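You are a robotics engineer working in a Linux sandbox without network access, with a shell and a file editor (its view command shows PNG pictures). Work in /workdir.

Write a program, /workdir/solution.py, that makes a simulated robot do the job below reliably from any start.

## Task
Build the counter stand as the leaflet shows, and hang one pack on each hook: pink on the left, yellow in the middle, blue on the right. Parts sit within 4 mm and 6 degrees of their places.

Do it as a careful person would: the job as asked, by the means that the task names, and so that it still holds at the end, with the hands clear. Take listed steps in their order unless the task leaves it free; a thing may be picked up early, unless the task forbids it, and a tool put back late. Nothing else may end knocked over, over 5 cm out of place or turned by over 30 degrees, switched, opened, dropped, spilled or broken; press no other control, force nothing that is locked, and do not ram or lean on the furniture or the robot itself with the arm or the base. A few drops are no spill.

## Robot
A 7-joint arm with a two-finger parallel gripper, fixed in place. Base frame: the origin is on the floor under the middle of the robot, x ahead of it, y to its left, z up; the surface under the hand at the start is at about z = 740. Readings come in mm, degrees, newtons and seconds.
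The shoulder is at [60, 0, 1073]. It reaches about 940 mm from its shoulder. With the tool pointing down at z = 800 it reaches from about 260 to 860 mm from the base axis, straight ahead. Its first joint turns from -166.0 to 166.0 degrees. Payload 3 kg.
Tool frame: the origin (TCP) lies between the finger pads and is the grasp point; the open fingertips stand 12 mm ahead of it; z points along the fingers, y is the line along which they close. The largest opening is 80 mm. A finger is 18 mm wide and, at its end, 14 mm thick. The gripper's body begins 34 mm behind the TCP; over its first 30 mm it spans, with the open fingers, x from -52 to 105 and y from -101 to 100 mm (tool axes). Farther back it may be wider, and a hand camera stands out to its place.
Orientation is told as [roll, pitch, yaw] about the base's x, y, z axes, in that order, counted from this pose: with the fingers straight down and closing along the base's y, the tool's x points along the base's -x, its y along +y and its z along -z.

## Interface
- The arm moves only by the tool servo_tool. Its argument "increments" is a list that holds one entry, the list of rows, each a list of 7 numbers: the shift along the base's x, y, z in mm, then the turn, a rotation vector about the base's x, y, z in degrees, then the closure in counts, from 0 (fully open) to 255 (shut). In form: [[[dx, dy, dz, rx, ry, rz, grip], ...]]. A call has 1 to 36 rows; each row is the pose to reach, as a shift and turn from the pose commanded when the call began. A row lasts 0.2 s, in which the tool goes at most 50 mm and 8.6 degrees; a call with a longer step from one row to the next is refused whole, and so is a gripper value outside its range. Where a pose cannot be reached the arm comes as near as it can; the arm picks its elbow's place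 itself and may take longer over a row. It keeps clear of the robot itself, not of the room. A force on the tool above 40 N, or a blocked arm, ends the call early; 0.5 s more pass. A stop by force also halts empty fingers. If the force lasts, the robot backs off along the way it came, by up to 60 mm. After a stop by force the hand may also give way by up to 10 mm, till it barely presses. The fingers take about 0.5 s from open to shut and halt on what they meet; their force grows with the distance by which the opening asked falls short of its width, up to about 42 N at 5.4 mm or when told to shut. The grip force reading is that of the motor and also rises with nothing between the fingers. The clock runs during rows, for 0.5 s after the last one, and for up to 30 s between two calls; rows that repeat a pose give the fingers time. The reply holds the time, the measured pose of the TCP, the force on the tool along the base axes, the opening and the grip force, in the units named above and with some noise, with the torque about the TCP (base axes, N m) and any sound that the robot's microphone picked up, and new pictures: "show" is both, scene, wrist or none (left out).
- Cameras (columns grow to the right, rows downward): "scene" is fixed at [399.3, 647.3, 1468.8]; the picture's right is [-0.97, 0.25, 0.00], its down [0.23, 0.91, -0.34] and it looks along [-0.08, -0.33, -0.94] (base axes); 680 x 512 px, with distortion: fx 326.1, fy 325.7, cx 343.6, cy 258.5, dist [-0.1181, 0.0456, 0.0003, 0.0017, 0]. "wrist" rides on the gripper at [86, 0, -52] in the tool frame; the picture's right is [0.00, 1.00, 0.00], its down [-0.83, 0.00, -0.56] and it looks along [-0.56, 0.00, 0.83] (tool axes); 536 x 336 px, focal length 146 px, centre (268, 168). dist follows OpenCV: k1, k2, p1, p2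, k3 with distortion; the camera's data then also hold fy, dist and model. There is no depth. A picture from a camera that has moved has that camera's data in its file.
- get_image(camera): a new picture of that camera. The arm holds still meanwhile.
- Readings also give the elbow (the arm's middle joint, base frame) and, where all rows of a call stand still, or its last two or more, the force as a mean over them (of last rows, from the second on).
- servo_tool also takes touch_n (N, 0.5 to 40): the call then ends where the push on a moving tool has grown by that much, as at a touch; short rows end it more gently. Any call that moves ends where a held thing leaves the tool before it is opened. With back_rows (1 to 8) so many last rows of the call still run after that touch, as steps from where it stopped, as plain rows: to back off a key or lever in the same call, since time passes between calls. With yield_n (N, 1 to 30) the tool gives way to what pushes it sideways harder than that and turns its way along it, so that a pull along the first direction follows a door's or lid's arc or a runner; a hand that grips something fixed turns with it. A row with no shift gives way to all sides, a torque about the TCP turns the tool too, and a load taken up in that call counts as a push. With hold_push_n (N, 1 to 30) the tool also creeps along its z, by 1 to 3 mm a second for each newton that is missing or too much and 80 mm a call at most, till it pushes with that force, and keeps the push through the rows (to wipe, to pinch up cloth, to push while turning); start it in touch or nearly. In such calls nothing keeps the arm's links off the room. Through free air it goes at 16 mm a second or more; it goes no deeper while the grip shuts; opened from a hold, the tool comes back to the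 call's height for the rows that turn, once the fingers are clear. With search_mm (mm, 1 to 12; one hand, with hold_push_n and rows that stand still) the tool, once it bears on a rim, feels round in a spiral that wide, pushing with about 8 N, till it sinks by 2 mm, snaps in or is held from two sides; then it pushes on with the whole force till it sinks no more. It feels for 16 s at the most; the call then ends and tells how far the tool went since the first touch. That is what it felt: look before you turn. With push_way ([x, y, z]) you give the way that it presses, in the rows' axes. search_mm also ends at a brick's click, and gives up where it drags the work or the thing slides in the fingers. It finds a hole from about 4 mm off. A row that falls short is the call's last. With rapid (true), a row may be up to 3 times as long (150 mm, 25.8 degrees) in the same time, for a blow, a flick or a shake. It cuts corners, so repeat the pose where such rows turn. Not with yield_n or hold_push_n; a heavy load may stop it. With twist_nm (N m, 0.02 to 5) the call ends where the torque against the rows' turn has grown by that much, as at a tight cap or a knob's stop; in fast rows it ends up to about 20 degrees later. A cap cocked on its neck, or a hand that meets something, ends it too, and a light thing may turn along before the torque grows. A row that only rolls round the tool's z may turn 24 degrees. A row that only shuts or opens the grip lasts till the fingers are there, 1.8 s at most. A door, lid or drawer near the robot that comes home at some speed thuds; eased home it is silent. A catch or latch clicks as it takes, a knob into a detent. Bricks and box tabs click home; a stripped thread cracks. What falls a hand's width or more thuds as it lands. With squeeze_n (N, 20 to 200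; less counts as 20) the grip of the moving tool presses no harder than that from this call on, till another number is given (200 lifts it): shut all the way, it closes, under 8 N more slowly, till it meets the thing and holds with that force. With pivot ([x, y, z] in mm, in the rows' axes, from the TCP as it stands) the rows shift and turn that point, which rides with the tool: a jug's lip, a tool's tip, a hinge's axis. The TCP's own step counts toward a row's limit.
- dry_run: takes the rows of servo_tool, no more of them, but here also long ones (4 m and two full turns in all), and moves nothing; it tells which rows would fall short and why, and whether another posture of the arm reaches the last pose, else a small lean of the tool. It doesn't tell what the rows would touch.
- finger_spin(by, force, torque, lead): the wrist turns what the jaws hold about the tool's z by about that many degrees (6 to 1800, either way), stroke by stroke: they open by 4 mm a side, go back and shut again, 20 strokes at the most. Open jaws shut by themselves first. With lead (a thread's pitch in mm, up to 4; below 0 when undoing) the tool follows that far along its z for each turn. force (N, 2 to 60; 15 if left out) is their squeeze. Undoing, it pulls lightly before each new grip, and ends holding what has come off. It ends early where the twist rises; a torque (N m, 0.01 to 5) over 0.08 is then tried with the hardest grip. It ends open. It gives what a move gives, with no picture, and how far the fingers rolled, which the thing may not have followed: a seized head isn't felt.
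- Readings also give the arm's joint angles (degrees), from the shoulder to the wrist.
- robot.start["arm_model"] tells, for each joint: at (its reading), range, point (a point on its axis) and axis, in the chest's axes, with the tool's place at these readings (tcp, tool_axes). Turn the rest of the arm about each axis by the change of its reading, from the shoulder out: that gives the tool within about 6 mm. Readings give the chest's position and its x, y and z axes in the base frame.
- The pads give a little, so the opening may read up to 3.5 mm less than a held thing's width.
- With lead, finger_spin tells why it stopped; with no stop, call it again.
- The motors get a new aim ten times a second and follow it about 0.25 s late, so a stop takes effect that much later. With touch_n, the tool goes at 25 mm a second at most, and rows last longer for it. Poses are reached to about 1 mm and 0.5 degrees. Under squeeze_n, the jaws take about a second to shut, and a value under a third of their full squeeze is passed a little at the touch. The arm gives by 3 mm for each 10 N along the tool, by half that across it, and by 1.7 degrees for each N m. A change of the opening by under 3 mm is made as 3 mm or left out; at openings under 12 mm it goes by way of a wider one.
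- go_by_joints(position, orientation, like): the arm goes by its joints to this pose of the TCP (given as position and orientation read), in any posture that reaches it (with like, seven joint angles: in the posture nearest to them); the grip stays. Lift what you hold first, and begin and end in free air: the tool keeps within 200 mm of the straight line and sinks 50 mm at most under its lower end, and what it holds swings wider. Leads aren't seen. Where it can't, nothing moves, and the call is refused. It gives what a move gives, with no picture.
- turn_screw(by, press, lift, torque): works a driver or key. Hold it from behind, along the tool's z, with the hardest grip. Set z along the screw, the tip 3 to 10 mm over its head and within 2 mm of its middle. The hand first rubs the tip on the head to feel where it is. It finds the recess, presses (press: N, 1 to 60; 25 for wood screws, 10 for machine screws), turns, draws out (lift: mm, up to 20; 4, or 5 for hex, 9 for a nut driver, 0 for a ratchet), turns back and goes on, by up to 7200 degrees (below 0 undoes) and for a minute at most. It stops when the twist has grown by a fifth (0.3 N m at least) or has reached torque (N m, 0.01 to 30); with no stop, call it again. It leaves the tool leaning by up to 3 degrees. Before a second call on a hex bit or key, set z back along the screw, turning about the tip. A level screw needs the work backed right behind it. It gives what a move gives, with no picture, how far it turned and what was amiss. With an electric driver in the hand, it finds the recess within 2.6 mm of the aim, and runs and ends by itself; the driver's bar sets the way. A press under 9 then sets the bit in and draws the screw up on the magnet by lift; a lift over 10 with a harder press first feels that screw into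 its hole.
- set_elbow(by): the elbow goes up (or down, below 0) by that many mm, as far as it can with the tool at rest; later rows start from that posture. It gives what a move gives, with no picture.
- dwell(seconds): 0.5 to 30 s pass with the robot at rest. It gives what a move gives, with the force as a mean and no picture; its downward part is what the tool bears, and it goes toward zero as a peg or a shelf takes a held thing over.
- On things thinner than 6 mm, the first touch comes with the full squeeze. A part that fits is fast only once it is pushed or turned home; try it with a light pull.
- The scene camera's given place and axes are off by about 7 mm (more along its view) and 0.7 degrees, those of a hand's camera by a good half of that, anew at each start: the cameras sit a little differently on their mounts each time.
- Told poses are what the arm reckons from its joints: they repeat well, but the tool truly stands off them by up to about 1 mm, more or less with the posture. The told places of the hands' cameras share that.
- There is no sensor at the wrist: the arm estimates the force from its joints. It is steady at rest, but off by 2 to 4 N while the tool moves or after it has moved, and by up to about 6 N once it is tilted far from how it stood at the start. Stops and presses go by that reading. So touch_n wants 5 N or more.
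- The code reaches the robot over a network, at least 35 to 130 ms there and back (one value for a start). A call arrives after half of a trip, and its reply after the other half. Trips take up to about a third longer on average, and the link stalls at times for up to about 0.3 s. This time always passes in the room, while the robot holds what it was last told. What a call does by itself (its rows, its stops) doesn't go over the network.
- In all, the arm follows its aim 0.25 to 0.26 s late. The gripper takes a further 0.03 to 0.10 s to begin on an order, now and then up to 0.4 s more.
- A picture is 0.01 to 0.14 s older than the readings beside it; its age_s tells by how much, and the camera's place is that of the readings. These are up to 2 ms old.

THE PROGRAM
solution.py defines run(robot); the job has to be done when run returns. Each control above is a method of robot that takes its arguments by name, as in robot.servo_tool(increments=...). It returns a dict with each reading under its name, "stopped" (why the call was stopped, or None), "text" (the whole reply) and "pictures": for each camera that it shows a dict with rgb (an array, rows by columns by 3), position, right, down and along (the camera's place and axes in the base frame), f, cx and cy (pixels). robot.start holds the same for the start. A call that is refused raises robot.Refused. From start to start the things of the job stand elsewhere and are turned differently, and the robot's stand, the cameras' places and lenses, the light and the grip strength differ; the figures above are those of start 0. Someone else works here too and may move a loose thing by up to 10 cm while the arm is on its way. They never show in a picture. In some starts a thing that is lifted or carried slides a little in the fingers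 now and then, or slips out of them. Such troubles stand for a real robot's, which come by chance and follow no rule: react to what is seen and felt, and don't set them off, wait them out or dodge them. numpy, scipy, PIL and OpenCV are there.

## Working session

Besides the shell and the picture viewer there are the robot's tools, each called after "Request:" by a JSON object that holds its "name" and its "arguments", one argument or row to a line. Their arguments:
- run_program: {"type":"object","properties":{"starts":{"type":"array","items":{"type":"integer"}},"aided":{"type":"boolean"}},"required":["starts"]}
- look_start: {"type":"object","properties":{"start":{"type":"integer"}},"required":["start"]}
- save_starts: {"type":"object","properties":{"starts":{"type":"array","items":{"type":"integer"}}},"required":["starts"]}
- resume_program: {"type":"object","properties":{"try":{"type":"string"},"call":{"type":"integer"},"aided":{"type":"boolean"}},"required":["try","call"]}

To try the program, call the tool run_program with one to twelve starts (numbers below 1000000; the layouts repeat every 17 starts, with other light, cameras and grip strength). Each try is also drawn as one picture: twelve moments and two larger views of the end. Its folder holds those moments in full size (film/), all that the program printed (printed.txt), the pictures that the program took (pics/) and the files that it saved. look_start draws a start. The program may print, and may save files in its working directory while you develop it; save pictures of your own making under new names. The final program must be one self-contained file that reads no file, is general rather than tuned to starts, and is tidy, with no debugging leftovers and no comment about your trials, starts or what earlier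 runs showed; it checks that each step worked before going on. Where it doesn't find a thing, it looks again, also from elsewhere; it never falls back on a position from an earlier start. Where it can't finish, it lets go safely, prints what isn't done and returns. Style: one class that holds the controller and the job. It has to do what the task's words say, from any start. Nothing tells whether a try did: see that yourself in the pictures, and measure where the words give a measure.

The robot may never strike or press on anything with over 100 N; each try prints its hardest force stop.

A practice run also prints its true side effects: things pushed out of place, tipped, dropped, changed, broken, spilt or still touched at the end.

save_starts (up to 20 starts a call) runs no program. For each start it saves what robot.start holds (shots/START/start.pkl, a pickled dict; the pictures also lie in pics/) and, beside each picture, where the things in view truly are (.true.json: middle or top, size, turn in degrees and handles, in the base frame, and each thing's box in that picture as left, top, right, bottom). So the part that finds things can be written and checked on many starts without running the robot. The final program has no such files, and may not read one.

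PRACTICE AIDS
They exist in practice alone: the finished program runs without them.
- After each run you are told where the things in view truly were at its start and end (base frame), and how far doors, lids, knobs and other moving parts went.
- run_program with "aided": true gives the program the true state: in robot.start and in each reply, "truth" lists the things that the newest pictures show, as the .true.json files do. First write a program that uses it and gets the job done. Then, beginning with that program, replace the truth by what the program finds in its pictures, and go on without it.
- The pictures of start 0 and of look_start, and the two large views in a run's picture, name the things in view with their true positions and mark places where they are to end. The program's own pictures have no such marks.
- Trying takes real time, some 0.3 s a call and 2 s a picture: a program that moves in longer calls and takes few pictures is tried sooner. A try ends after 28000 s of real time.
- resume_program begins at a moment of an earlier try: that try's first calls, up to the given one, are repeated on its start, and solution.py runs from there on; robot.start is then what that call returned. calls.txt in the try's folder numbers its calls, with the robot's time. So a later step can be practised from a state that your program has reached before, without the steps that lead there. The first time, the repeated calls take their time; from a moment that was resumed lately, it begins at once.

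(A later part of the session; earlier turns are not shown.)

```bash
cd /workdir/dev; sed -n 440,760p ../src/e_job.py
```

```text
                self._run([self.tool @ pose(z=-1.5)], 2)
            self._feel(pose(*move.shift * (1 + move.run_up / norm(move.shift))) @ self.tool, 4)
        elif arrived and not self._feel(pose(z=-10) @ move.tool, 1):
            self._run([pose(*move.shift) @ self.tool], 5, hold_push_n=6, push_way=[0, 0, -1], touch_n=18)
        thing.pose = pose(*(self.tool - move.tool)[:2, 3]) @ thing.pose
        self._feel(self.tool @ BACK, 8)

    def _abandon(self, thing, reason):
        self._feel(self.tool @ BACK)
        self._doubt(thing)
        raise RuntimeError(reason)

    def _release(self):
        """Opens the fingers and draws them back."""
        thing, self.held = self.held, None
        self._set_opening(opening_for(thing, self.held_width))
        self._feel(self.tool @ BACK, 8)

    def _fit_slide(self, thing, view):
        """Fits the held part to a view; it may have slid down as far as the pads still touch it."""
        tool = self.tool
        self._fit(thing, [view], tool, (0.01, 0.5, 0.01, 0.5, 0.01, 0.5), (3, 2, 1.5))
        way = tool[:3, :3] @ (-tool[2, 0], 0, 0.1 - tool[2, 2])
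        way /= norm(way)
        starts, merits = shifts(np.outer(SLIDES, way)) @ thing.pose, []
        pads = Record(pose=tool, shape=block(-11, 11, -self.held_width / 2, self.held_width / 2, -8, 14))
        touched = separation(thing, starts, [pads]) < 0
        for thing.pose in starts:
            merits.append(self._agreement(thing, view, way))
        thing.pose = starts[np.argmax(merits * np.where(SLIDES < 2, 1, 0.9 * touched))]
        self._fit(thing, [view], tool, (1.5, 0.3, 0.7, 0.3, 1.5, 0.3))

    def _gauge(self, view):
        """Measures how the part sits in the fingers; if it does not show as expected, it may have swung."""
        thing, tool, best = self.held, self.tool, -1
        self.hand = Record(pose=tool, shape=shape(*[("clear", s) for s in hand_solids(self.held_width + 0.2)[:7]]))
        for thing.pose in tool @ SWINGS @ self.grip:
            self._fit_slide(thing, view)
            match = self._match(thing, [view]) + 0.15 * (best < 0)
            if match > best:
                best, self.grip = match, inv(tool) @ thing.pose
            if best > 0.75:
                break
        thing.pose = tool @ self.grip

    def _set_down(self, stop):
        """Lowers the held part till it touches, and lets go of it."""
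        thing = self.held
        self._bring(around(stop, SET_DOWN)[0] @ inv(self.grip))
        self._gauge(self._photo())
        above, near, below = around(stop, SET_DOWN) @ inv(self.grip)
        if self._feel(above) and self._feel(near):
            self._feel(below, 1)
        thing.origin = stop
        self._release()
        self._doubt(thing)

    def _unload(self):
        """Sets the held part down: in one of its rests, or as it is held, or at last on whatever is under it."""
        thing = self.held
        grasp = np.rec.array([(inv(self.grip), self.held_width, 0, True, 0)], GRASP)
        for rests in (HANDLING[thing.name].rests, [grounded(thing)]):
            if not self.held:
                return
            stops = [(cost + self._efforts(thing, stop, SET_DOWN[:-1], grasp)[0][0], stop)
                     for stop, cost in self._stops(thing, rests)]
            cost, stop = min(stops, key=lambda entry: entry[0], default=(np.inf, None))
            if cost < np.inf:
                self._attempt(partial(self._set_down, stop))
        if self.held:
            self._feel(pose(z=-self.tool[2, 3]) @ self.tool, 3)
            self._release()
            self._doubt(thing)

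    def _enter(self, path, height):
        """Feels along the way into a place; tells whether the part got freely below a height, or else backs out."""
        idle = np.array(self.reply["ft_force"][:2])
        for done, step in enumerate(path):
            arrived, last = self._feel(step), done == len(path) - 1
            if norm(self.reply["ft_force"][:2] - idle) > JAMMING or not (arrived or last):
                break
            if last and self.held.pose[2, 3] < height:
                return True
        self._run(path[:max(done, 1)][::-1], 8)
        return False

    def _put(self, place):
        """Brings the held part into its place, with small shifts where it does not go in at once."""
        thing, way = self.held, HANDLING[place.name]
        self._bring(around(self._goal(place), way.entry)[0] @ inv(self.grip))
        for *nudge, slack in way.tries:
            view = self._photo()
            self._gauge(view)
            if len(place.supports) == 1:
                support = place.supports[0].thing
                if not self._measure(support, [view], (1, 1, 0.5, 0.3, 1, 0.5), earlier=support.views[-1:]):
                    raise RuntimeError(f"the {support.name} is no longer in its place")
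            goal = self._goal(place)
            if self._enter(pose(*nudge) @ around(goal, way.entry) @ inv(self.grip), goal[2, 3] + slack):
                break
        else:
            raise RuntimeError(f"the {thing.name} did not go into its place")
        self._leave(place)

    def _leave(self, place):
        """Lets go of the held part in a place, and checks how it sits."""
        thing = self.held
        self._release()
        thing.pose, thing.astray, place.thing, self.dragged = self._goal(place), False, thing, []
        self._check(place, [self._photo()], (2, 2, 1, 0.5, 2, 1))

    def _straighten(self, place):
        """Pinches a pack that hangs askew, with the hand square and clear of the bar, and hangs it anew."""
        thing, goal, way = place.thing, self._goal(place), HANDLING[place.name]
        steps, grasps = way.entry[-2:], way.usual.copy()
        offsets = ((thing.pose - goal) @ grasps.pose)[:, :3, 3]
        grasps.pose = inv(thing.pose) @ shifts(np.minimum(offsets, (2, np.inf, np.inf))) @ goal @ grasps.pose
        costs = self._efforts(thing, thing.pose, steps[:1], grasps)[0] + grasps.cost
        costs += self._efforts(thing, goal, steps[:1], way.usual)[0]
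        place.touch_ups += 1
        if costs.min() < np.inf:
            place.thing = None
            self._grasp(Record(thing=thing, grasp=grasps[costs.argmin()], roll=0, flip=0))
            self.snags, self.grip = [], inv(way.usual[costs.argmin()].pose)
            for step in around(goal, steps):
                self._feel(step @ inv(self.grip), 2)
            self._leave(place)

    # ------------------------------------------------------------------ the job

    @staticmethod
    def _places():
        """The leaflet's steps in their order; a place's spot is given in the frame of what bears it."""
        def place(name, spot, *supports):
            places.append(Record(name=name, spot=np.array([spot], float), supports=supports, thing=None, tries=0,
                                 touch_ups=0))
            return places[-1]

        places = []
        posts = [place("upright", (0, side * POST_Y, SOCKET_FLOOR)) for side in SIDES]
        place("strip", (CHANNEL_X, 0, CHANNEL_FLOOR))
        for floor in CRADLE_FLOORS:
            bar = place("bar", (CRADLE_X, 0, floor), *posts)
            hooks = {colour: place("hook", (0, NOTCHES[colour], NOTCH_FLOOR), bar)
                     for colour in ("blue", "pink", "yellow")}
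            for colour, hook in hooks.items():
                place(colour, (PACK_X, 0, ARM_TOP), hook)
        place("header", (0, 0, SLOT_FLOOR - HEADER_TAB), *posts)
        return places

    @staticmethod
    def _goal(place):
        """The pose in which a part belongs, by the measured poses of what bears it."""
        bearers = [support.thing.pose for support in place.supports] or [np.eye(4)]
        points = transform(np.array(bearers), place.spot)[:, 0]
        if len(bearers) == 2:
            dx, dy, _ = points[0] - points[1]
            return pose(*points.mean(0), rz=np.degrees(np.arctan2(-dx, dy)))
        return pose(*points[0]) @ pose(z=-HOLE[1] if place.name in NOTCHES else 0)

    def _sits(self, thing, place, limits=None):
        """Whether a part is in a place; a pack is judged by its hole, and no other part can truly sit too low."""
        if thing.kind.two_faced and thing.pose[0, 0] < 0:
            thing.pose = thing.pose @ pose(rz=180)
        hangs = place.name in NOTCHES
        anchor = pose(z=HOLE[1]) if hangs else shifts(thing.shape.middle)
        off = difference(self._goal(place) @ anchor, thing.pose @ anchor)
        off[2] /= 1 if hangs or off[2] > 0 else 2
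        return (np.abs(off) < (limits or (HANGING if hangs else SEATED))).all()

    def _check(self, place, views, spread, pivot=None):
        """Measures the part in a place, and doubts it unless it sits there."""
        thing = place.thing
        if self._measure(thing, views, spread, pivot) and not self._sits(thing, place):
            self._doubt(thing)

    def _review(self, posts):
        """Measures the uprights and the last row of packs, and gives those packs that hang askew."""
        views = self._look_from(POST_VIEWS) or self._look_from(FRONT_VIEWS)
        packs = [place for place in self._filled() if place.name in NOTCHES][-3:]
        for post in posts:
            post.thing.pose = self._goal(post)
            self._check(post, views, (0.4, 0.4, 0.5, 0.5, 0.5, 0.7), post.thing.pose @ pose(z=15))
        for pack in packs:
            self._check(pack, views, PACK_SPREAD)
        if not all(place.thing for place in (*posts, *packs)):
            raise RuntimeError("an upright or a pack is not in its place")
        return [pack for pack in packs if pack.touch_ups < 2 and not self._sits(pack.thing, pack, SQUARE)]

    def _free_hemmed_bar(self):
        """Sets a bar aside if the uprights would later stand in the way of taking it."""
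        self._take_stock()
        bars, grasps = self._loose("bar"), HANDLING["bar"].usual
        costs, things = [], self.things
        for self.things in (things + [new_thing("upright", self._goal(post)) for post in self.places[:2]], things):
            costs.append([min((move.cost for move in self._takes(bar, grasps)), default=50) for bar in bars])
        for bar, after, before in zip(bars, *costs):
            if (after > before + 2 or bar.pose[0, 3] > 0) and (move := self._stopover_move(bar)):
                self._take(move)
                self._set_down(move.stop)
                self._take_stock()

    def _advance(self):
        """Makes one move for the first place that is open; with none left, inspects the whole stand."""
        if self.held:
            self._unload()
        self._take_stock()
        place = next((place for place in self._open() if place.tries < TRIES), None)
        if place is None:
            return self._inspect()
        place.tries += 1
        if not self._loose(place.name):
            place.tries += 3
            return self._list_missing()
        if len(place.supports) == 2 and (askew := self._review(place.supports)):
            return self._straighten(askew[0])
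        move = self._choose(place)
        if move.shift is not None:
            return self._drag(move)
        self._take(move)
        if move.frees:
            self._doubt(move.frees)
        return self._put(place) if move.stop is None else self._set_down(move.stop)

    def _inspect(self):
        """Measures every part of the stand once more."""
        views = self._look_from(FRONT_VIEWS) or self._overview()
        for place in self._filled():
            self._check(place, views, PACK_SPREAD if place.name in NOTCHES else (1, 2, 1, 0.5, 1, 0.5))
        self.inspected = all(thing.sure for thing in self.things)

    def _attempt(self, step):
        """Runs a step, and tells whether it went through."""
        try:
            step()
        except (RuntimeError, ValueError, IndexError, self.robot.Refused) as mishap:
            self.mishap = str(mishap)
            return False
        return True

    def build(self):
        if any(self._attempt(self._survey) for _ in range(5)):
            self._attempt(self._free_hemmed_bar)
            for _ in range(MOVES):
                if self._attempt(self._advance) and self.inspected or self.reply["clock"] > PATIENCE:
                    break
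            if self.held:
                self._attempt(self._unload)
            if not self.inspected:
                self._attempt(partial(self._bring, HOME))
        left = [place.name + " pack" * (place.name in NOTCHES) for place in self.places if not place.thing]
        print(f"Not done: {', '.join(left)}." if left else "The stand is built and the packs hang on their hooks.")


def run(robot):
    StandBuilder(robot).build()
```

```bash
cd /workdir/dev; cat ../src/d_motion.py | sed -n 1,192p; grep -n 'HOLDERS' -A14 ../src/b_parts.py ../src/b3_handling.py | head -60
```

```text
    # ------------------------------------------------------------------ the arm's model

    def _chain(self, joints):
        """For rows of joint angles: the tool's pose, and each joint's point and axis."""
        arm = self.arm
        turns = Rotation.from_rotvec(((joints - arm.zero)[..., None] * arm.axes).reshape(-1, 3), degrees=True)
        links = np.tile(np.eye(4), (len(joints), 8, 1, 1))
        links[:, 0] = inv(self.frame)
        links[:, 1:, :3, :3] = turns.as_matrix().reshape(-1, 7, 3, 3)
        links[:, 1:, :3, 3] = arm.points - (links[:, 1:, :3, :3] @ arm.points[..., None])[..., 0]
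        for i in range(1, 8):
            links[:, i] = links[:, i - 1] @ links[:, i]
        points, axes = ((links[:, :7, :3, :3] @ rows[..., None])[..., 0] for rows in (arm.points, arm.axes))
        return links[:, 7] @ arm.tool, points + links[:, :7, :3, 3], axes

    def _follow(self, paths, joints, free=np.ones(7)):
        """The joints, the arm's balls and its ease (below 0 it fails) as the tool follows each of many paths."""
        tool, points, axes = self._chain(joints)
        record = []
        for targets in paths.swapaxes(0, 1):
            error = difference(tool, targets) * np.repeat([0.001, np.pi / 180], 3)
            effect = np.concatenate([np.cross(axes, tool[:, None, :3, 3] - points) / 1000, axes], 2) * free[:, None]
            step = effect @ np.linalg.solve(effect.swapaxes(1, 2) @ effect + 1e-5 * np.eye(6), error[..., None])
            joints = joints + np.clip(np.degrees(step[..., 0]), -25, 25)
            tool, points, axes = self._chain(joints)
            wrist, along = points[:, None, 4], tool[:, None, :3, 2]
            outwards = np.cross(along, axes[:, None, 5])
            balls = [wrist + FOREARM[:, :1] * axes[:, None, 5] + FOREARM[:, 1:2] * axes[:, None, 4],
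                     wrist + WRIST[:, :1] * outwards + WRIST[:, 1:2] * along]
            ease = np.minimum(joints - self.arm.low, self.arm.high - joints) * EASE_PER_DEGREE
            ease = np.minimum(ease.min(1), 25 - 5 * norm(tool[:, :3, 3] - targets[:, :3, 3], axis=1))
            record.append((joints, np.concatenate(balls, 1), ease))
        return [np.stack(column, 1) for column in zip(*record)]

    def _posture(self, tools):
        """The joints that give these poses of the tool with the elbow at its highest."""
        places = self.frame @ tools @ DOWN
        joints = np.tile(self.arm.zero * (0, 1, 0, 1, 0, 1, 0), (len(tools), 1))
        joints[:, 0] = np.degrees(np.arctan2(places[:, 1, 3], places[:, 0, 3] - self.arm.points[0, 0]))
        joints[:, 6] = joints[:, 0] - heading(places)
        starts = self._chain(joints)[0]
        legs = difference(starts, tools)
        paths = np.array([moved(start, np.outer(np.minimum(np.arange(1, 15) / 12, 1), leg))
                          for start, leg in zip(starts, legs)])
        joints = self._follow(paths, joints, np.array([1, 1, 0, 1, 1, 1, 1]))[0][:, -1]
        middle = (self.arm.low[6] + self.arm.high[6]) / 2
        joints[:, 6] = (joints[:, 6] - middle + 180) % 360 + middle - 180
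        return joints

    def _clearance(self, paths, joints, openings, floor, without=None, load=None):
        """The gap that the hand, the arm and a load keep to all else at each step of each path.

        The fingers are to stay above the floor; the rest keeps above the holders' plates as well.
        """
        count = max(map(len, paths))
        paths = np.array([path[np.minimum(np.arange(count), len(path) - 1)] for path in paths])
        _, balls, ease = self._follow(paths, np.broadcast_to(joints, (len(paths), 7)))
        mounts = shifts(hand_solids(np.broadcast_to(openings, len(paths))).mean(2))
        halves = HAND_HALVES
        if load:
            mounts = np.concatenate([mounts, np.tile(self.grip @ shifts(load.shape.centres), (len(paths), 1, 1, 1))], 1)
            halves = np.vstack([halves, load.shape.halves + 6])
        boxes = (paths[:, :, None] @ mounts[:, None]).reshape(-1, len(halves), 4, 4)
        centres = np.concatenate([boxes[..., :3, 3], balls.reshape(len(boxes), -1, 3)], 1)
        radii = np.r_[norm(halves, axis=1), FOREARM[:, 2] + 4, WRIST[:, 2] + 2]
        depths = np.tile(radii, (len(boxes), 1))
        depths[:, :len(halves)] = (np.abs(boxes[..., 2, :3]) * halves).sum(2)
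        floors = np.full(len(radii), max(floor, PLATES))
        floors[np.flatnonzero(HAND_SIDES)] = floor
        gaps = np.minimum(centres[..., 2] - depths - floors, ROOMY)
        fixtures = [Record(shape=body, pose=inv(self.frame) @ shifts(point))
                    for body, point in ((TRUNK, self.arm.points[1]), (SCENE_CAMERA, self.scene_camera))]
        for body in fixtures + [thing for thing in self.things if thing is not self.held and thing is not without]:
            local = transform(inv(body.pose), centres)
            step, part = np.nonzero(point_gaps(local - body.shape.middle, body.shape.size / 2) - radii < gaps)
            offsets = local[step, part, None] - body.shape.centres
            near = point_gaps(offsets, body.shape.halves) - radii[part, None]
            pair, solid = np.nonzero((near < ROOMY) & (part < len(halves))[:, None])
            axes = body.pose[:3, :3].T @ boxes[step[pair], part[pair], :3, :3]
            near[pair, solid] = box_gaps(offsets[pair, solid], axes, halves[part[pair]], body.shape.halves[solid])
            gaps[step, part] = np.minimum(gaps[step, part], near.min(1))
        return np.minimum(gaps.min(1).reshape(ease.shape), np.maximum(ease, 2 * ease - 6))

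    def _turns(self, goal):
        """The tool's poses as the joints go evenly to a goal; a tool that turns like that keeps them in range."""
        start, end = np.array(self.reply["joint angles"]), self._posture(goal[None])[0]
        between = np.linspace(start, end, 2 + int(np.abs(end - start)[4:].max() / 40))[1:]
        return np.array([self.tool, *self._chain(between)[0][:-1], goal])

    @staticmethod
    def _routes(turns):
        """Ways through free air, the shortest first, as (length, knots); a knot is a point and a share of the turns."""
        (ax, ay, az), (bx, by, bz) = turns[[0, -1], :3, 3]
        angle = norm(difference(turns[:-1], turns[1:])[:, 3:], axis=1).sum()
        routes = []
        heights = [max(az, bz) + rise for rise in RISES if rise < 50 or max(az, bz) + rise < 480]
        heights += [az + rise for rise in RISES if az + rise < bz - 30]
        lanes = [(ax, bx), (-115, -115), (-165, -165), (-220, -220)]
        for height, (near, far), plumb, shares in itertools.product(
                heights, lanes, (500, 70, 10), [(0, 1), (1, 1), (0, 0)]):
            if height - min(az, bz) > plumb or plumb == 500:
                last = ((2 * far + bx) / 3, by, bz) if height < bz else (bx, by, min(height, bz + plumb))
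                knots = np.array([(ax, ay, az, 0), (ax, ay, min(height, az + plumb), 0), (near, ay, height, shares[0]),
                                  (far, by, height, shares[1]), (*last, 1), (bx, by, bz, 1)])
                routes.append((norm(np.diff(knots * (1, 1, 1, angle), axis=0), axis=1).sum(), knots))
        return sorted(routes, key=lambda route: route[0])

    @staticmethod
    def _corners(knots, turns):
        """The poses of a route."""
        corners = [turns[0]]
        for a, b in zip(knots, knots[1:]):
            for *point, share in np.linspace(a, b, len(turns) if b[3] > a[3] else 2)[1:]:
                corners.append(turns[round(share * (len(turns) - 1))].copy())
                corners[-1][:3, 3] = point
        return corners

    def _route_gaps(self, paths):
        opening = max(self.opening, self.reply["opening"])
        return self._clearance(paths, self.reply["joint angles"], opening, CLUTTER, load=self.held)

    def _plan(self, goal):
        """The poses of a short and roomy route that is tight, if at all, only at its ends; or None.

        A load is carried low, away from the edge, and over bare table rather than over other things.
        """
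        turns = self._turns(goal)
        routes, best, least = self._routes(turns), None, np.inf
        while routes and routes[0][0] < least:
            batch, routes = routes[:24], routes[24:]
            corners = [self._corners(knots, turns) for _, knots in batch]
            paths = [interpolate(poses, 20, 7) for poses in corners]
            for (length, _), poses, path, gap in zip(batch, corners, paths, self._route_gaps(paths)):
                gap = gap[:len(path)]
                needed = np.minimum(np.maximum.accumulate(gap), np.maximum.accumulate(gap[::-1])[::-1])
                cost = length + 3 * ((ROOMY - gap) ** 2).sum()
                if self.held:
                    spots = (path @ self.grip @ shifts(self.held.shape.middle))[:, :3, 3]
                    risks = 0.5 + ramp(on_map(self.room, spots), 50, 10) + 3 * ramp(spots[:, 0] - TABLE[0, 0], 110, 40)
                    cost += norm(np.diff(spots, axis=0), axis=1) @ (risks * (spots[:, 2] / 180) ** 2)[1:]
                if (gap > np.minimum(needed, 6) - 2).all() and gap[-1] > -25 and cost < least:
                    best, least = poses[1:], cost
        return best

    def _way_out(self):
        """The poses of the roomiest way out: back the way the tool came, or to one side and then up."""
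        tool, sides = self.tool, range(-120, 121, 40)
        ways = [[pose(x, y, z) @ tool, pose(x, y, max(430 - tool[2, 3], z)) @ tool]
                for x, y, z in lattice(sides, sides, (0, 40))]
        if self.ways_in:
            ways.append(self.ways_in.pop()[::-1])
        paths = [interpolate([tool, *way], 20, 7) for way in ways]
        costs = [len(path) + (cramp(gap[:len(path)]) ** 2).sum() for path, gap in zip(paths, self._route_gaps(paths))]
        return ways[np.argmin(costs)]

    # ------------------------------------------------------------------ moving

    @staticmethod
    def _tool_in_robot(reply):
        return pose(*reply["position"], *reply["orientation"]) @ DOWN

    @property
    def tool(self):
        return inv(self.frame) @ self._tool_in_robot(self.reply)

    def _servo(self, poses, **options):
        """Sends one call's rows, and keeps track of what is held."""
        steps = difference(self._tool_in_robot(self.reply), self.frame @ poses)
        closure = round(255 * (1 - self.opening / 80))
        self.reply = self.robot.servo_tool(increments=[[[*step, closure] for step in steps.tolist()]], **options)
        if self.held:
            self.held.pose = self.tool @ self.grip
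            if self.reply["opening"] < 0.36 * self.held_width or "left the tool" in (self.reply["stopped"] or ""):
                lost, self.held = self.held, None
                lost.pose[2, 3] -= transform(lost.pose, lost.shape.corners)[:, 2].min()
                lost.sure = False
                raise RuntimeError(f"the {lost.name} slipped out of the fingers")

    def _run(self, corners, stride, **options):
        """Moves the tool through poses, and tells whether it came to the last one unhindered."""
        rows = interpolate([self.tool, *corners], stride, 7.5, pause=True)
        rows = np.concatenate([rows[1:], rows[-1:]])
        while len(rows):
            too_far = norm(difference(self.tool, rows[:36])[:, 3:], axis=1) > 165
            count = too_far.argmax() if too_far.any() else len(too_far)
            self._servo(rows[:count], **options)
            if self.reply["stopped"] or norm(self.tool[:3, 3] - rows[count - 1, :3, 3]) > 5:
                return False
            rows = rows[count:]
        return True

../src/b_parts.py:134:HOLDERS = {"upright": block(-13, 13, -15, 15, -8, 29), "hook": block(-4, 4, -20, 20, -40, 0),
../src/b_parts.py-135-           **dict.fromkeys(NOTCHES, block(-6, 6, -38, 38, -8, 12))}
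../src/b_parts.py-136-
../src/b_parts.py-137-
../src/b_parts.py-138-def new_thing(name, place, views=(), body=None):
../src/b_parts.py-139-    """A thing is sure while its pose is known, and astray once it has left where it stood ready."""
../src/b_parts.py-140-    kind = KINDS.get(name)
../src/b_parts.py-141-    return Record(name=name, kind=kind, shape=body or kind.shape, pose=place, origin=place, views=list(views), score=0,
../src/b_parts.py-142-                  sure=True, astray=False)
../src/b_parts.py-143-
```

```bash
cd /workdir/dev; grep -n 'MISHAP the bar slipped' -B14 ../runs/032_start339/log.txt | cut -c1-190 | grep -v photo; for r in 020_start16 022_start16 025_start220 030_start305; do echo == $r;  grep 'MISHAP\|^TAKE bar\|^DRAG\|^SETDOWN\|^real' ../runs/$r/log.txt | cut -c1-150; done
```

```text
204-  #151 332s move [-90.   70.7 279.5  -0.1  -8.2  -0. ] F [-1.4, 2.0, 1.4] op 24.3 q3 5 q4 137 q6 42
206-  #153 334s move [-90.1 -70.9 280.   -0.1  -8.1  -0. ] F [-1.5, 2.7, -0.4] op 24.3 q3 -4 q4 133 q6 43
208-    fit upright 0.90 [ -0.  140.   14.2   0.1  -0.1  -0. ] moved [-0.  -0.  -0.1  0.1 -0.1 -0. ] 
209-    fit upright 0.95 [   0.1 -140.1   13.9    0.1    0.1    0.2] moved [ 0.1 -0.1 -0.4  0.1  0.1  0.2] 
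210-TAKE bar [  0.3 203.1  -1.1   0.2  -1.  -87.3] tool [ 55.2 206.1  23.6  -1.   -0.2   2.7] w 8.0 roll 11 cost 11.0  astray
211-  #155 341s move [ 54.7 217.6  74.4 -11.8   0.1   2.8] F [-1.0, 1.3, 1.1] op 27.4 q3 4 q4 94 q6 48
213-    fit bar 0.87 [  0.3 203.2  -1.   -0.2   0.7  92.7] moved [-0.   0.2  0.   0.3 -0.   0. ] 
214-  #157 342s feel [ 54.3 213.9  63.3 -11.8  -0.5   2.8] F [-1.5, 1.5, 0.6] op 27.4 q3 3 q4 95 q6 45
215-  #158 346s feel [ 55.9 206.5  25.6 -11.4  -0.3   2.5] F [-1.1, -0.5, 3.0] op 27.4 q3 3 q4 94 q6 42
216-  #159 347s move [ 55.6 206.1  25.5 -11.7   0.    2.5] F [-1.8, 0.6, 4.4] op 7.6 q3 3 q4 93 q6 43
217-  #160 349s feel [ 55.1 205.7  52.5 -11.7  -0.1   2.5] F [0.3, 0.5, -1.0] op 0.0 q3 3 q4 95 q6 45 stopped in row 4: the held thing left the tool; the commanded pose is now the measured o
218:MISHAP the bar slipped out of the fingers
--
438-  #340 817s move [-89.7 -70.  279.8  -0.   -7.9   0.1] F [-1.1, 0.0, 0.8] op 0.0 q3 21 q4 133 q6 43
440-    fit upright 0.89 [  0.  140.   14.5   0.   -0.    0.6] moved [ 0.   0.   0.2  0.  -0.   0.6] 
441-    fit upright 0.94 [   0.2 -139.9   14.1    0.1    0.     0.3] moved [ 0.2  0.1 -0.2  0.1  0.   0.3] 
442-TAKE bar [-75.5 177.1  -1.    0.1   0.9 -86.6] tool [-130.4  173.4   23.5   -0.9    0.1 -176.6] w 8.0 roll -6 cost 6.2  astray
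443-  #342 824s move [-126.4  151.6  279.7    3.7    1.8  163.4] F [-0.6, 1.6, 0.4] op 25.1 q3 25 q4 135 q6 52
444-  #343 827s move [-131.2  177.5   74.4    4.8    0.1 -176.4] F [-0.8, 0.8, 1.7] op 25.1 q3 20 q4 138 q6 26
445-  #344 828s set_elbow [-131.2  177.2   74.5    4.8    0.2 -176.5] F [-0.7, 0.7, 1.6] op 25.1 q3 20 q4 138 q6 26 out of reach, approached as far as the arm can: row 1
447-    fit bar 0.80 [-75.5 177.2  -1.2  -0.1  -0.5  93.4] moved [-0.   0.1 -0.3 -0.4 -0.   0. ] 
448-  #346 829s feel [-129.9  177.7   63.3    5.5    0.1 -176.5] F [-2.5, 1.3, 0.4] op 25.1 q3 18 q4 138 q6 25
449-  #347 833s feel [-130.8  173.9   23.7    5.5    0.1 -176.5] F [-0.5, 0.3, 1.2] op 25.1 q3 14 q4 136 q6 21
450-  #348 834s move [-130.7  173.8   23.4    5.5    0.1 -176.5] F [-0.8, 0.1, 2.6] op 7.6 q3 14 q4 136 q6 21
451-  #349 836s feel [-130.9  173.7   55.     5.5    0.2 -176.5] F [-1.0, 1.1, 1.3] op 0.0 q3 18 q4 138 q6 24 stopped in row 5: the held thing left the tool; the commanded pose is now the me
452:MISHAP the bar slipped out of the fingers
== 020_start16
TAKE bar [  0.2 203.2  -0.9   0.1   0.5 -87.3] tool [ 22.2 204.   23.6   0.5  -0.1   2.7] w 8.0 roll 0 cost 6.5  
MISHAP the fingers met something on their way to the bar
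TAKE bar [  0.1 203.6  -0.8   0.    0.5 -87.3] tool [ 55.  205.9  23.7   0.5  -0.    2.7] w 8.0 roll 17 cost 14.9  astray
MISHAP the hook slipped out of the fingers
MISHAP the hook slipped out of the fingers
DRAG hook [-154.4 -263.1   14.6    8.5   89.5   94.3] tool [-155.5 -279.    87.5    0.     0.     0. ] by [  0. 130.] strain 6 cost 9.9 
SETDOWN hook [  -1.5 -141.8  306.  -146.4   89.9  -85.8]
MISHAP the hook slipped out of the fingers
DRAG hook [ -95.8 -299.9    8.4  -91.4   -1.4 -142. ] tool [ -95.5 -307.2   31.1    0.    15.     0. ] by [  -0. -130.] strain 18 cost 25.2 
SETDOWN hook [-210.    10.     8.7  -90.     0.   150. ]
SETDOWN hook [  -0.  -136.2  306.     3.6   89.9  -85.8]
MISHAP the hook slipped out of the fingers
SETDOWN hook [  1.2 137.  305.7 -65.9  89.9  54.4]
SETDOWN hook [  1.2 137.  305.7 -65.9  89.9  54.4]
TAKE bar [-78.3 269.    6.8  -0.1   0.4 -89.1] tool [-78.3 268.9  21.8   0.4   0.1   0.9] w 8.0 roll 0 cost 0.3  
DRAG hook [ -14.8 -183.9    7.1  -70.6   89.5  107.4] tool [  -0.9 -185.9   82.9    0.    45.  -150. ] by [-77.3 -20.7] strain 6 cost 15.2 
DRAG hook [ -14.7 -184.6    6.1  -56.    89.3  126. ] tool [  -0.6 -185.6   81.8    0.    45.  -150. ] by [-39.  -22.5] strain 9 cost 20.2 
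DRAG hook [ -33.  -181.5    7.1  -15.    89.8  176.2] tool [ -22.6 -181.4   81.9    0.    60.  -150. ] by [  -0. -130.] strain 14 cost 19.6 
MISHAP the hook is no longer where it was
DRAG hook [ -33.  -181.5    6.6  -19.1   89.5  172.1] tool [ -17.2 -184.4   81.2   -0.    60.   -90. ] by [-40.  -69.3] strain 8 cost 14.1 
real 1997 cpu 512
== 022_start16
TAKE bar [  0.  203.3  -1.1   0.    0.5 -87.3] tool [ 22.  204.1  23.5   0.5  12.    2.8] w 8.0 roll 0 cost 6.7  
MISHAP the fingers met something on their way to the bar
MISHAP the upright did not go into its place
SETDOWN upright [-207.9   15.     0.1    0.3    0.3   60.3]
MISHAP the upright did not go into its place
SETDOWN upright [ -0.3 281.2 309.4  90.1  -0.2   0. ]
MISHAP the upright did not go into its place
SETDOWN upright [-210.  152.   10.  -90.    0.  180.]
MISHAP the upright did not go into its place
SETDOWN upright [-210.  152.   10.  -90.    0.  180.]
MISHAP the upright did not go into its place
SETDOWN upright [-210.  152.   10.  -90.    0.  180.]
TAKE bar [  0.1 203.4  -0.8   0.    0.4 -87.3] tool [ -67.3  200.1   17.2   -0.4    0.  -177.3] w 8.0 roll 0 cost 11.6  astray
MISHAP the bar is no longer where it was
TAKE bar [ -4.6 212.6  -1.   -0.   -1.4 -88.1] tool [ -59.6  211.3   23.5    1.4   -0.  -178.1] w 8.0 roll 0 cost 6.9  astray
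MISHAP the hook slipped out of the fingers
SETDOWN hook [  4.6 142.7 307.3 -90.   -0.1  60.1]
MISHAP the hook slipped out of the fingers
MISHAP the hook slipped out of the fingers
SETDOWN hook [  4.6 142.7 307.3 -90.   -0.1  60.1]
MISHAP the hook slipped out of the fingers
real 2234 cpu 492
== 025_start220
TAKE bar [  0.1 203.3  -0.8   0.1   0.5 -87.3] tool [ 22.1 204.1  23.7   0.5  -0.1   2.7] w 8.0 roll 0 cost 5.2  
MISHAP the fingers met something on their way to the bar
TAKE bar [  0.  202.8  -0.5   0.    0.2 -87.2] tool [ -67.4  199.4   17.5   -0.2    0.  -177.2] w 8.0 roll 0 cost 11.3  astray
TAKE bar [-78.5 268.9   7.   -0.1   0.4 -88.9] tool [-78.5 268.8  22.    0.4   0.1   1.1] w 8.0 roll 0 cost 0.3  
real 869 cpu 80
== 030_start305
TAKE bar [ -0.5 203.    0.5  -0.8   0.1 -87.4] tool [ 21.8 204.   24.6   0.1   0.8   2.6] w 8.0 roll 0 cost 5.4  
MISHAP the fingers met something on their way to the bar
TAKE bar [  0.2 203.   -0.7  -0.1   0.6 -87.2] tool [ -67.2  199.6   17.3   -0.6   -0.1 -177.2] w 8.0 roll 0 cost 11.4  astray
MISHAP the hook slipped out of the fingers
DRAG hook [-162.1 -183.8   20.2 -179.6  -29.4 -170.8] tool [-162.3 -185.6   47.4    0.    30.    90. ] by [-56.6  56.6] strain 8 cost 8.9 
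DRAG hook [-156.2 -186.4   19.8  180.   -28.8 -172.8] tool [-156.4 -188.2   47.     0.    30.    90. ] by [-91.9  91.9] strain 7 cost 16.4 
SETDOWN hook [   0.1 -133.8  307.1  -89.9    0.1  120.5]
TAKE bar [-78.4 268.1   5.4  -0.1  -0.1 -89. ] tool [ -78.4  268.1   20.4    0.1   -0.1 -179. ] w 8.0 roll 0 cost 0.7  
real 787 cpu 133
```

```bash
cd /workdir/dev; sed -n 1,140p ../src/b3_handling.py; sed -n 20,45p ../src/b2_robot.py
```

```text
# A grasp: the tool's pose in the part's frame, the part's width there, how much deeper the fingers
# feel for the surface under a thin part, whether the part cannot swivel in it, and how little it is liked.
GRASP = np.dtype([("pose", float, (4, 4)), ("width", float), ("sink", float), ("firm", bool), ("cost", float)])


def usual_grasps(width, headings, spots, pitches):
    """Grasps from above at spots given as (towards the camera, up); the first spot and pitch are the best."""
    return [(pose(rz=yaw) @ pose(x=-spot[0], z=spot[1], ry=pitch) @ DOWN, width, 0, True,
             abs(pitch - pitches[0]) / 12 + norm(np.subtract(spot, spots[0]) / (20, 5)))
            for yaw, spot, pitch in itertools.product(headings, spots, pitches)]


def blister_grasps():
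    """Grasps on a pack's blister, with the fingertips just off the card."""
    turns = [turn for turn in QUARTER_TURNS if turn[0, 2] < -0.5 and abs(turn[2, 1]) > 0.5]
    return [(pose(1.7, 0, 34) @ turn @ pose(ry=pitch) @ pose(x=8 * np.sign(pitch), z=-12.3), 45, 0, True,
             7 + abs(pitch) / 3) for turn in turns for pitch in (0, -12, 12)]


def other_grasps(body, cores, pitches):
    """Grasps on a part's cores from all sides, as far as the hand keeps clear of the rest of it."""
    grasps = []
    for core, turn, offset, pitch, deep in itertools.product(cores, QUARTER_TURNS, OFFSETS, pitches, (True, False)):
        length, width, depth = np.abs(np.ptp(core, axis=0) @ turn[:3, :3])
        thin, flush = depth < 5 and width > 20, abs(body.size @ turn[:3, 2]) < 5
        if width > 70 or abs(offset) > max(length / 2 - 6, 0) or flush and pitch or depth < 15 and not deep:
            continue
        reach = -1.5 if thin else np.clip(depth - 1.5, 6.5, 16) - 4 * (not deep)
        cos, sin = np.cos(np.radians(pitch)), abs(np.sin(np.radians(pitch)))
        pad = reach - depth / 2 - 9 * (cos + sin)
        tool = shifts(core.mean(0)) @ turn @ pose(x=offset, z=pad, ry=pitch) @ pose(z=-3)
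        centres = transform(tool, hand_solids(width + 6).mean(1))
        part, solid = np.indices((len(HAND), len(body.centres))).reshape(2, -1)
        gaps = box_gaps(centres[part] - body.centres[solid], np.tile(tool[:3, :3], (len(part), 1, 1)),
                        HAND_HALVES[part], body.halves[solid])
        if gaps.min() > 2:
            slight = max(width, min(length, depth)) < 10
            cost = 6 + abs(pitch) / (6 if thin else 15) + np.hypot(offset, pad) / 20 + 5 * (not deep) + 4 * slight
            grasps.append((tool, width, thin * 10 / cos, not (slight and width < 5), cost))
    return grasps


def slot_tries(slack, last_slack):
    """Shifts with which a part is tried in a slot, each with how far short of its place it may seem to stop."""
    nudges = [(0, 0), (0, 0), (1.5, 0), (-1.5, 0), (0, 2), (0, -2), (0, 6), (0, -6)]
    return [(x, y, 0, slack) for x, y in nudges] + [(0, 0, 0, last_slack)]


def handling(name, spare, usual, entry, tries, cores, rolls=(0,), rests=(), perches=(), pitches=5, special=()):
    """How a kind of part is taken and put.

    The fingers open by a spare width to take it, and a roll tips the hand away from a neighbour.  The
    entry is the way into its place, as poses in the frame of that place.  To be taken anew, it is
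    set down on the table in one of its rests, or on top of an upright in one of its perches.  To be
    dragged, it is pressed at one of its spots.
    """
    grasps = np.rec.array([*usual, *special, *other_grasps(KINDS[name].shape, cores, PITCHES[:pitches])], GRASP)
    spots = [core.mean(0) + offset * np.eye(3)[np.ptp(core, axis=0).argmax()]
             for core in cores for offset in OFFSETS if abs(offset) < np.ptp(core, axis=0).max() / 2 - 6]
    return Record(spare=spare, usual=grasps[:len(usual)], grasps=grasps, entry=entry, tries=tries, rolls=rolls,
                  rests=rests, perches=perches, spots=spots)


def spun(poses, yaws=range(0, 360, 30)):
    return [pose(rz=yaw) @ each for yaw in yaws for each in poses]


def flat(height, middle):
    """The poses of a part that lies on either face, with its middle over the origin."""
    return [pose(z=height, ry=90 * s) @ pose(z=-middle) for s in SIDES]


ACROSS = (90, -90)
LEANS = (0, -12, 12, -24, 24, -6, 6, -16, 16, -19, 20, 30, 36)
ROLLS = (0, -6, 6, -11, 11, -17, 17)
OFFSETS = (0, -25, 25, -45, 45, -60, 60, -110, 110)
PITCHES = (0, -22, 22, -45, 45, -11, 11, -33, 33)
HOOK_LYING = [pose(z=7.4, ry=90) @ pose(z=-3), *(pose(z=8.7, rx=90 * s, rz=90) @ pose(x=5, z=-3) for s in SIDES)]
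POST_LYING = [flat(8, 142)[0], *(pose(z=10, rx=90 * s) @ pose(z=-142) for s in SIDES)]
HANDLING = {
    "upright": handling(
        "upright", 24, usual_grasps(20, (0,), [(0, 264)], (-25, -15, -35, 0)), [pose(z=58), pose(z=-4.5)],
        slot_tries(5, 12), [box(-8, 8, -10, 10, 0, POST_LENGTH)],
        rests=POST_LYING, perches=spun(POST_LYING)),
    "strip": handling(
        "strip", 11, usual_grasps(3, ACROSS, [(30, 31), (30, 35), (30, 39)], LEANS[:3]), [pose(z=40), pose(z=-3)],
        slot_tries(5, 16), [box(-1.5, 1.5, -120, 120, 0, 35)], ROLLS, [pose()], spun(flat(1.5, 17.5))),
    "bar": handling(
        "bar", 16, usual_grasps(8, ACROSS, [(0, 15), *itertools.product((22, -22, 55, -55), (18, 24.5))], LEANS[:5]),
        [pose(-25, 3, 29), pose(-4, 3, 23, rz=-1.5), pose(-4, -1.5, 23, rz=-1.5), pose(0.3, -1.5, 23), pose(0.3, 0, 19),
         pose(z=-4)], slot_tries(3, 7),
        [box(-4, 4, near * s, far * s, 0, BAR_HEIGHT) for s in SIDES for near, far in ((9.5, 75.5), (95, 130))],
        ROLLS, [pose()], spun(flat(4, 10))),
    "hook": handling(
        "hook", 16, usual_grasps(15.1, ACROSS, [(0, 14)], LEANS),
        [pose(-2, 0, 42), pose(-2, 0, 13), pose(0.3, 0, 13), pose(z=-3)], slot_tries(3.5, 4.5),
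        [*(box(-7.7, 7.4, -8.7, 8.7, low, 18.8) for low in (0, -17.5)), box(-48, -32, -4.1, 4.1, -17.1, ARM_TOP)],
        rests=[pose(z=17.5), *HOOK_LYING], perches=spun(HOOK_LYING, (-30, 0, 30, 150, 180, 210)), pitches=9,
        special=usual_grasps(15.1, ACROSS, [(5, 14), (-5, 14)], LEANS[:5])),
    "header": handling(
        "header", 17, usual_grasps(3, ACROSS, [(0, 56), (30, 56)], LEANS[:5]),
        [pose(z=50, ry=2.5), pose(z=-4, ry=2.5)], slot_tries(13, 17), [box(-1.5, 1.5, -124, 124, 0, 68)],
        rests=[pose()], perches=spun(flat(1.5, 35))),
    **dict.fromkeys(NOTCHES, handling(
        "pink", 11, usual_grasps(2.2, ACROSS, [(-21, 92.5)], LEANS[:7]),
        [pose(x=-42, z=32), pose(x=-40, z=6), pose(z=6), pose(z=0.7)],
        [(0, y, z, 15) for y, z in ((0, 0), (0, 5), (0, 10), (0, -4.5), (5, 2), (-5, 2))],
        [box(-1.1, 1.1, -32, 32, 0, 91)], perches=spun(flat(7, 37)), special=blister_grasps())),
}
SET_DOWN = [pose(z=40), pose(z=7), pose(z=-5)]
BACK = pose(z=-52)
LEVEL = 0.15
LIFT = pose(z=52)
SLIDES = np.arange(-1.0, 36)
SWINGS = [pose(rx=roll) for roll in (0, -2.5, 2.5, -5, 5, -8, 8)] + [pose(ry=pitch) for pitch in (-6, 6, -14, 14)]

# Poses of the tool whose shut fingertips touch the origin; ways in which a part may be dragged, and how far.
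PRESSES = np.array([pose(ry=pitch, rz=yaw) @ DOWN @ pose(x=9 * np.sign(pitch), z=-12)
                    for yaw in range(0, 360, 30) for pitch in (0, 15, -15, 30, 45, 60)])
DRAG_WAYS = np.array([pose(rz=yaw)[:3, 0] for yaw in range(0, 360, 15)])
DRAG_LENGTHS = (20, 45, 80, 130)
STRAINED = 17.0
HOPELESS = 45.0


def grasps_for(thing):
    """A part's grasps; to pinch a card that lies aslant, both fingers come down to its lower edge."""
    grasps = HANDLING[thing.name].grasps.copy()
    for grasp, flip in itertools.product(grasps, (0, 180) if abs(thing.pose[2, 0]) > 0.87 else ()):
        at = thing.pose @ pose(rz=flip)
        tips = at @ grasp.pose @ pose(z=12)
        if grasp.sink and tips[2, 2] < 0:
            across = tips[:3, 1]
            turn = np.degrees(np.cross(across, across * (1, 1, 0)))
            grasp.pose = inv(at) @ moved(tips, np.r_[0, 0, -abs(across[2]) * grasp.width / 2, turn]) @ pose(z=-12)
    return grasps


def opening_for(thing, width, roll=0):

# The joints keep off a stretched elbow, a straight wrist and an elbow swung far out.
EASY_LOW = (-180, -180, -100, 36, -180, 0, -360)
EASY_HIGH = (180, 180, 100, 180, 180, 180, 360)
EASE_PER_DEGREE = np.array([1, 1, 0.5, 0.7, 1, 0.8, 1])

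# A gap that is wide enough, the height of the holders' plates, and that of all that may lie unseen.
ROOMY = 20.0
PLATES = 8.0
CLUTTER = 42.0


def fingertips(tools, widths):
    """Where the two fingers end as they come down on a part of some width."""
    return transform(tools, np.multiply.outer(widths / 2 + 10, lattice(0, SIDES, 0)) + (0, 0, 12))


def hand_solids(openings):
    """The corners of the hand's boxes at one opening or at each of many."""
    return HAND + np.multiply.outer(openings, HAND_SIDES)[..., None, None] * (0, 0.5, 0)
```

```bash
cd /workdir/dev; cp -r ../src src_v8; sed -n 140,240p ../src/b3_handling.py; cat ed.py; grep -n '_take_stock\|_free_hemmed' log.py fake.py ch.py st.py
```

```text
def opening_for(thing, width, roll=0):
    return np.minimum(width + HANDLING[thing.name].spare + abs(roll) / 5, 80)


COUNTS = {"leaflet": 1, "header": 1, "strip": 1, "bar": 2, "upright": 2, "pink": 2, "yellow": 2, "blue": 2, "hook": 6}
SPREADS = {"base": (8, 8, 0, 0, 0, 3), "leaflet": (8, 8, 4, 0, 0, 3), "bar": (4, 8, 5, 1.5, 0, 3),
           "strip": (4, 8, 4, 0.5, 3, 3), "header": (4, 8, 4, 0.5, 2, 3)}
PACK_SPREAD = (8, 3, 1, 3, 3, 5)

# How far off a part may seem and count as seated, a pack as hanging on its hook, and as hanging square.
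SEATED = (5, 4.5, 3.5, 6, 11, 6)
HANGING = (24, 7, 4.5, 12, 12, 25)
SQUARE = (3, 3, 4.5, 4, 12, 4)

# The sideways force at which a part counts as jammed on its way into a place.
JAMMING = 10.0

CLEAR_SCORE = 0.65
FAIR_SCORE = 0.38
LEAST_MATCH = 0.22
TRIES = 24
MOVES = 130
PATIENCE = 5400.0

TABLE_HEIGHT = 740.0
TABLE = np.array([(-300, 330), (-560, 640)])
MAP_CELL = 10
PARKING = (-200, 0)
SEARCH_SPOTS = [(-100, 300), (-100, 0), (-130, -300), (120, -300), (120, 0), (0, 500), (-50, -480)]


def on_map(values, points):
    """What a map of the table holds for the spots under these points."""
    cells = np.clip((points[..., :2] - TABLE[:, 0]) // MAP_CELL, 0, np.subtract(values.shape, 1)).astype(int)
    return values[cells[..., 0], cells[..., 1]]


def stations(*rows):
    """Poses of the tool from rows of (x, y, z, pitch, yaw)."""
    return np.array([pose(x, y, z, ry=pitch, rz=yaw) @ DOWN for x, y, z, pitch, yaw in rows])


# The line, in the tool's frame, along which its camera sees best; and poses from which it looks.
SIGHT = np.array([-0.34, 0, 0.94])
OVERVIEW = stations((-170, -330, 345, 0, 0), (-150, -110, 345, 0, -40), (-130, 130, 345, 0, 40), (-150, 390, 345, 0, 0))
BASE_VIEWS = stations((-60, 40, 120, 0, 80), (-10, 0, 150, -20, 30), (-90, 0, 130, 22, 0), (-60, -20, 120, 0, -80))
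STOCK_VIEWS = stations((-190, -230, 220, -10, -25), (-190, -410, 220, -10, 15))
POST_VIEWS = stations((-90, 70, 280, -8, 0), (-90, -70, 280, -8, 0))
FRONT_VIEWS = stations((-110, 200, 290, -14, 0), (-120, 60, 360, -22, -60), (-120, -200, 290, -15, 0))
HOME = pose(-150, 0, 400) @ DOWN
ALOFT = pose(-170, 0, 500) @ DOWN
RISES = (0, 35, 70, 120, 180, 240, 300, 360)
TWISTED = 80


class StandBuilder:
    """Finds the parts with the cameras, and puts them together in the leaflet's order.

    A step that goes wrong raises RuntimeError, and is tried again from what the cameras then show.
    """

    def __init__(self, robot):
        self.robot, self.reply = robot, robot.start
        model, chest = self.reply["arm_model"], np.array(self.reply["chest position"])
        tool = pose(*(chest + model["tcp"]))
        tool[:3, :3] = Rotation.from_matrix(np.transpose(model["tool_axes"])).as_matrix()
        low, high = np.transpose(model["range"])
        self.arm = Record(zero=np.array(model["at"]), points=chest + model["point"], tool=tool,
                          axes=model["axis"] / norm(model["axis"], axis=1, keepdims=True),
                          low=np.maximum(low, EASY_LOW), high=np.minimum(high, EASY_HIGH))
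        self.scene_camera = self.reply["pictures"]["scene"]["position"]
        self.frame = pose(z=TABLE_HEIGHT)
        self.mount, self.eye = None, np.eye(4)
        self.white, self.table_tint, self.hand_rim = np.ones(3, np.float32), np.full(3, 9.0), 31
        self.room = np.zeros(np.ptp(TABLE, axis=1) // MAP_CELL)
        self.margin = np.ones_like(self.room)
        self.random = np.random.default_rng(0)
        self.things, self.snags, self.dragged, self.ways_in, self.places = [], [], [], [], self._places()
        self.opening, self.held, self.held_width, self.grip = 80.0, None, 0.0, np.eye(4)
        self.hand = None
        self.mishap, self.inspected = None, False

def edit(p,*pairs):
    p='/workdir/src/'+p+'.py' if '/' not in p else p; s=open(p).read()
    for a,b in pairs:
        assert s.count(a)==1,(p,a,s.count(a))
        s=s.replace(a,b)
    open(p,'w').write(s)
```

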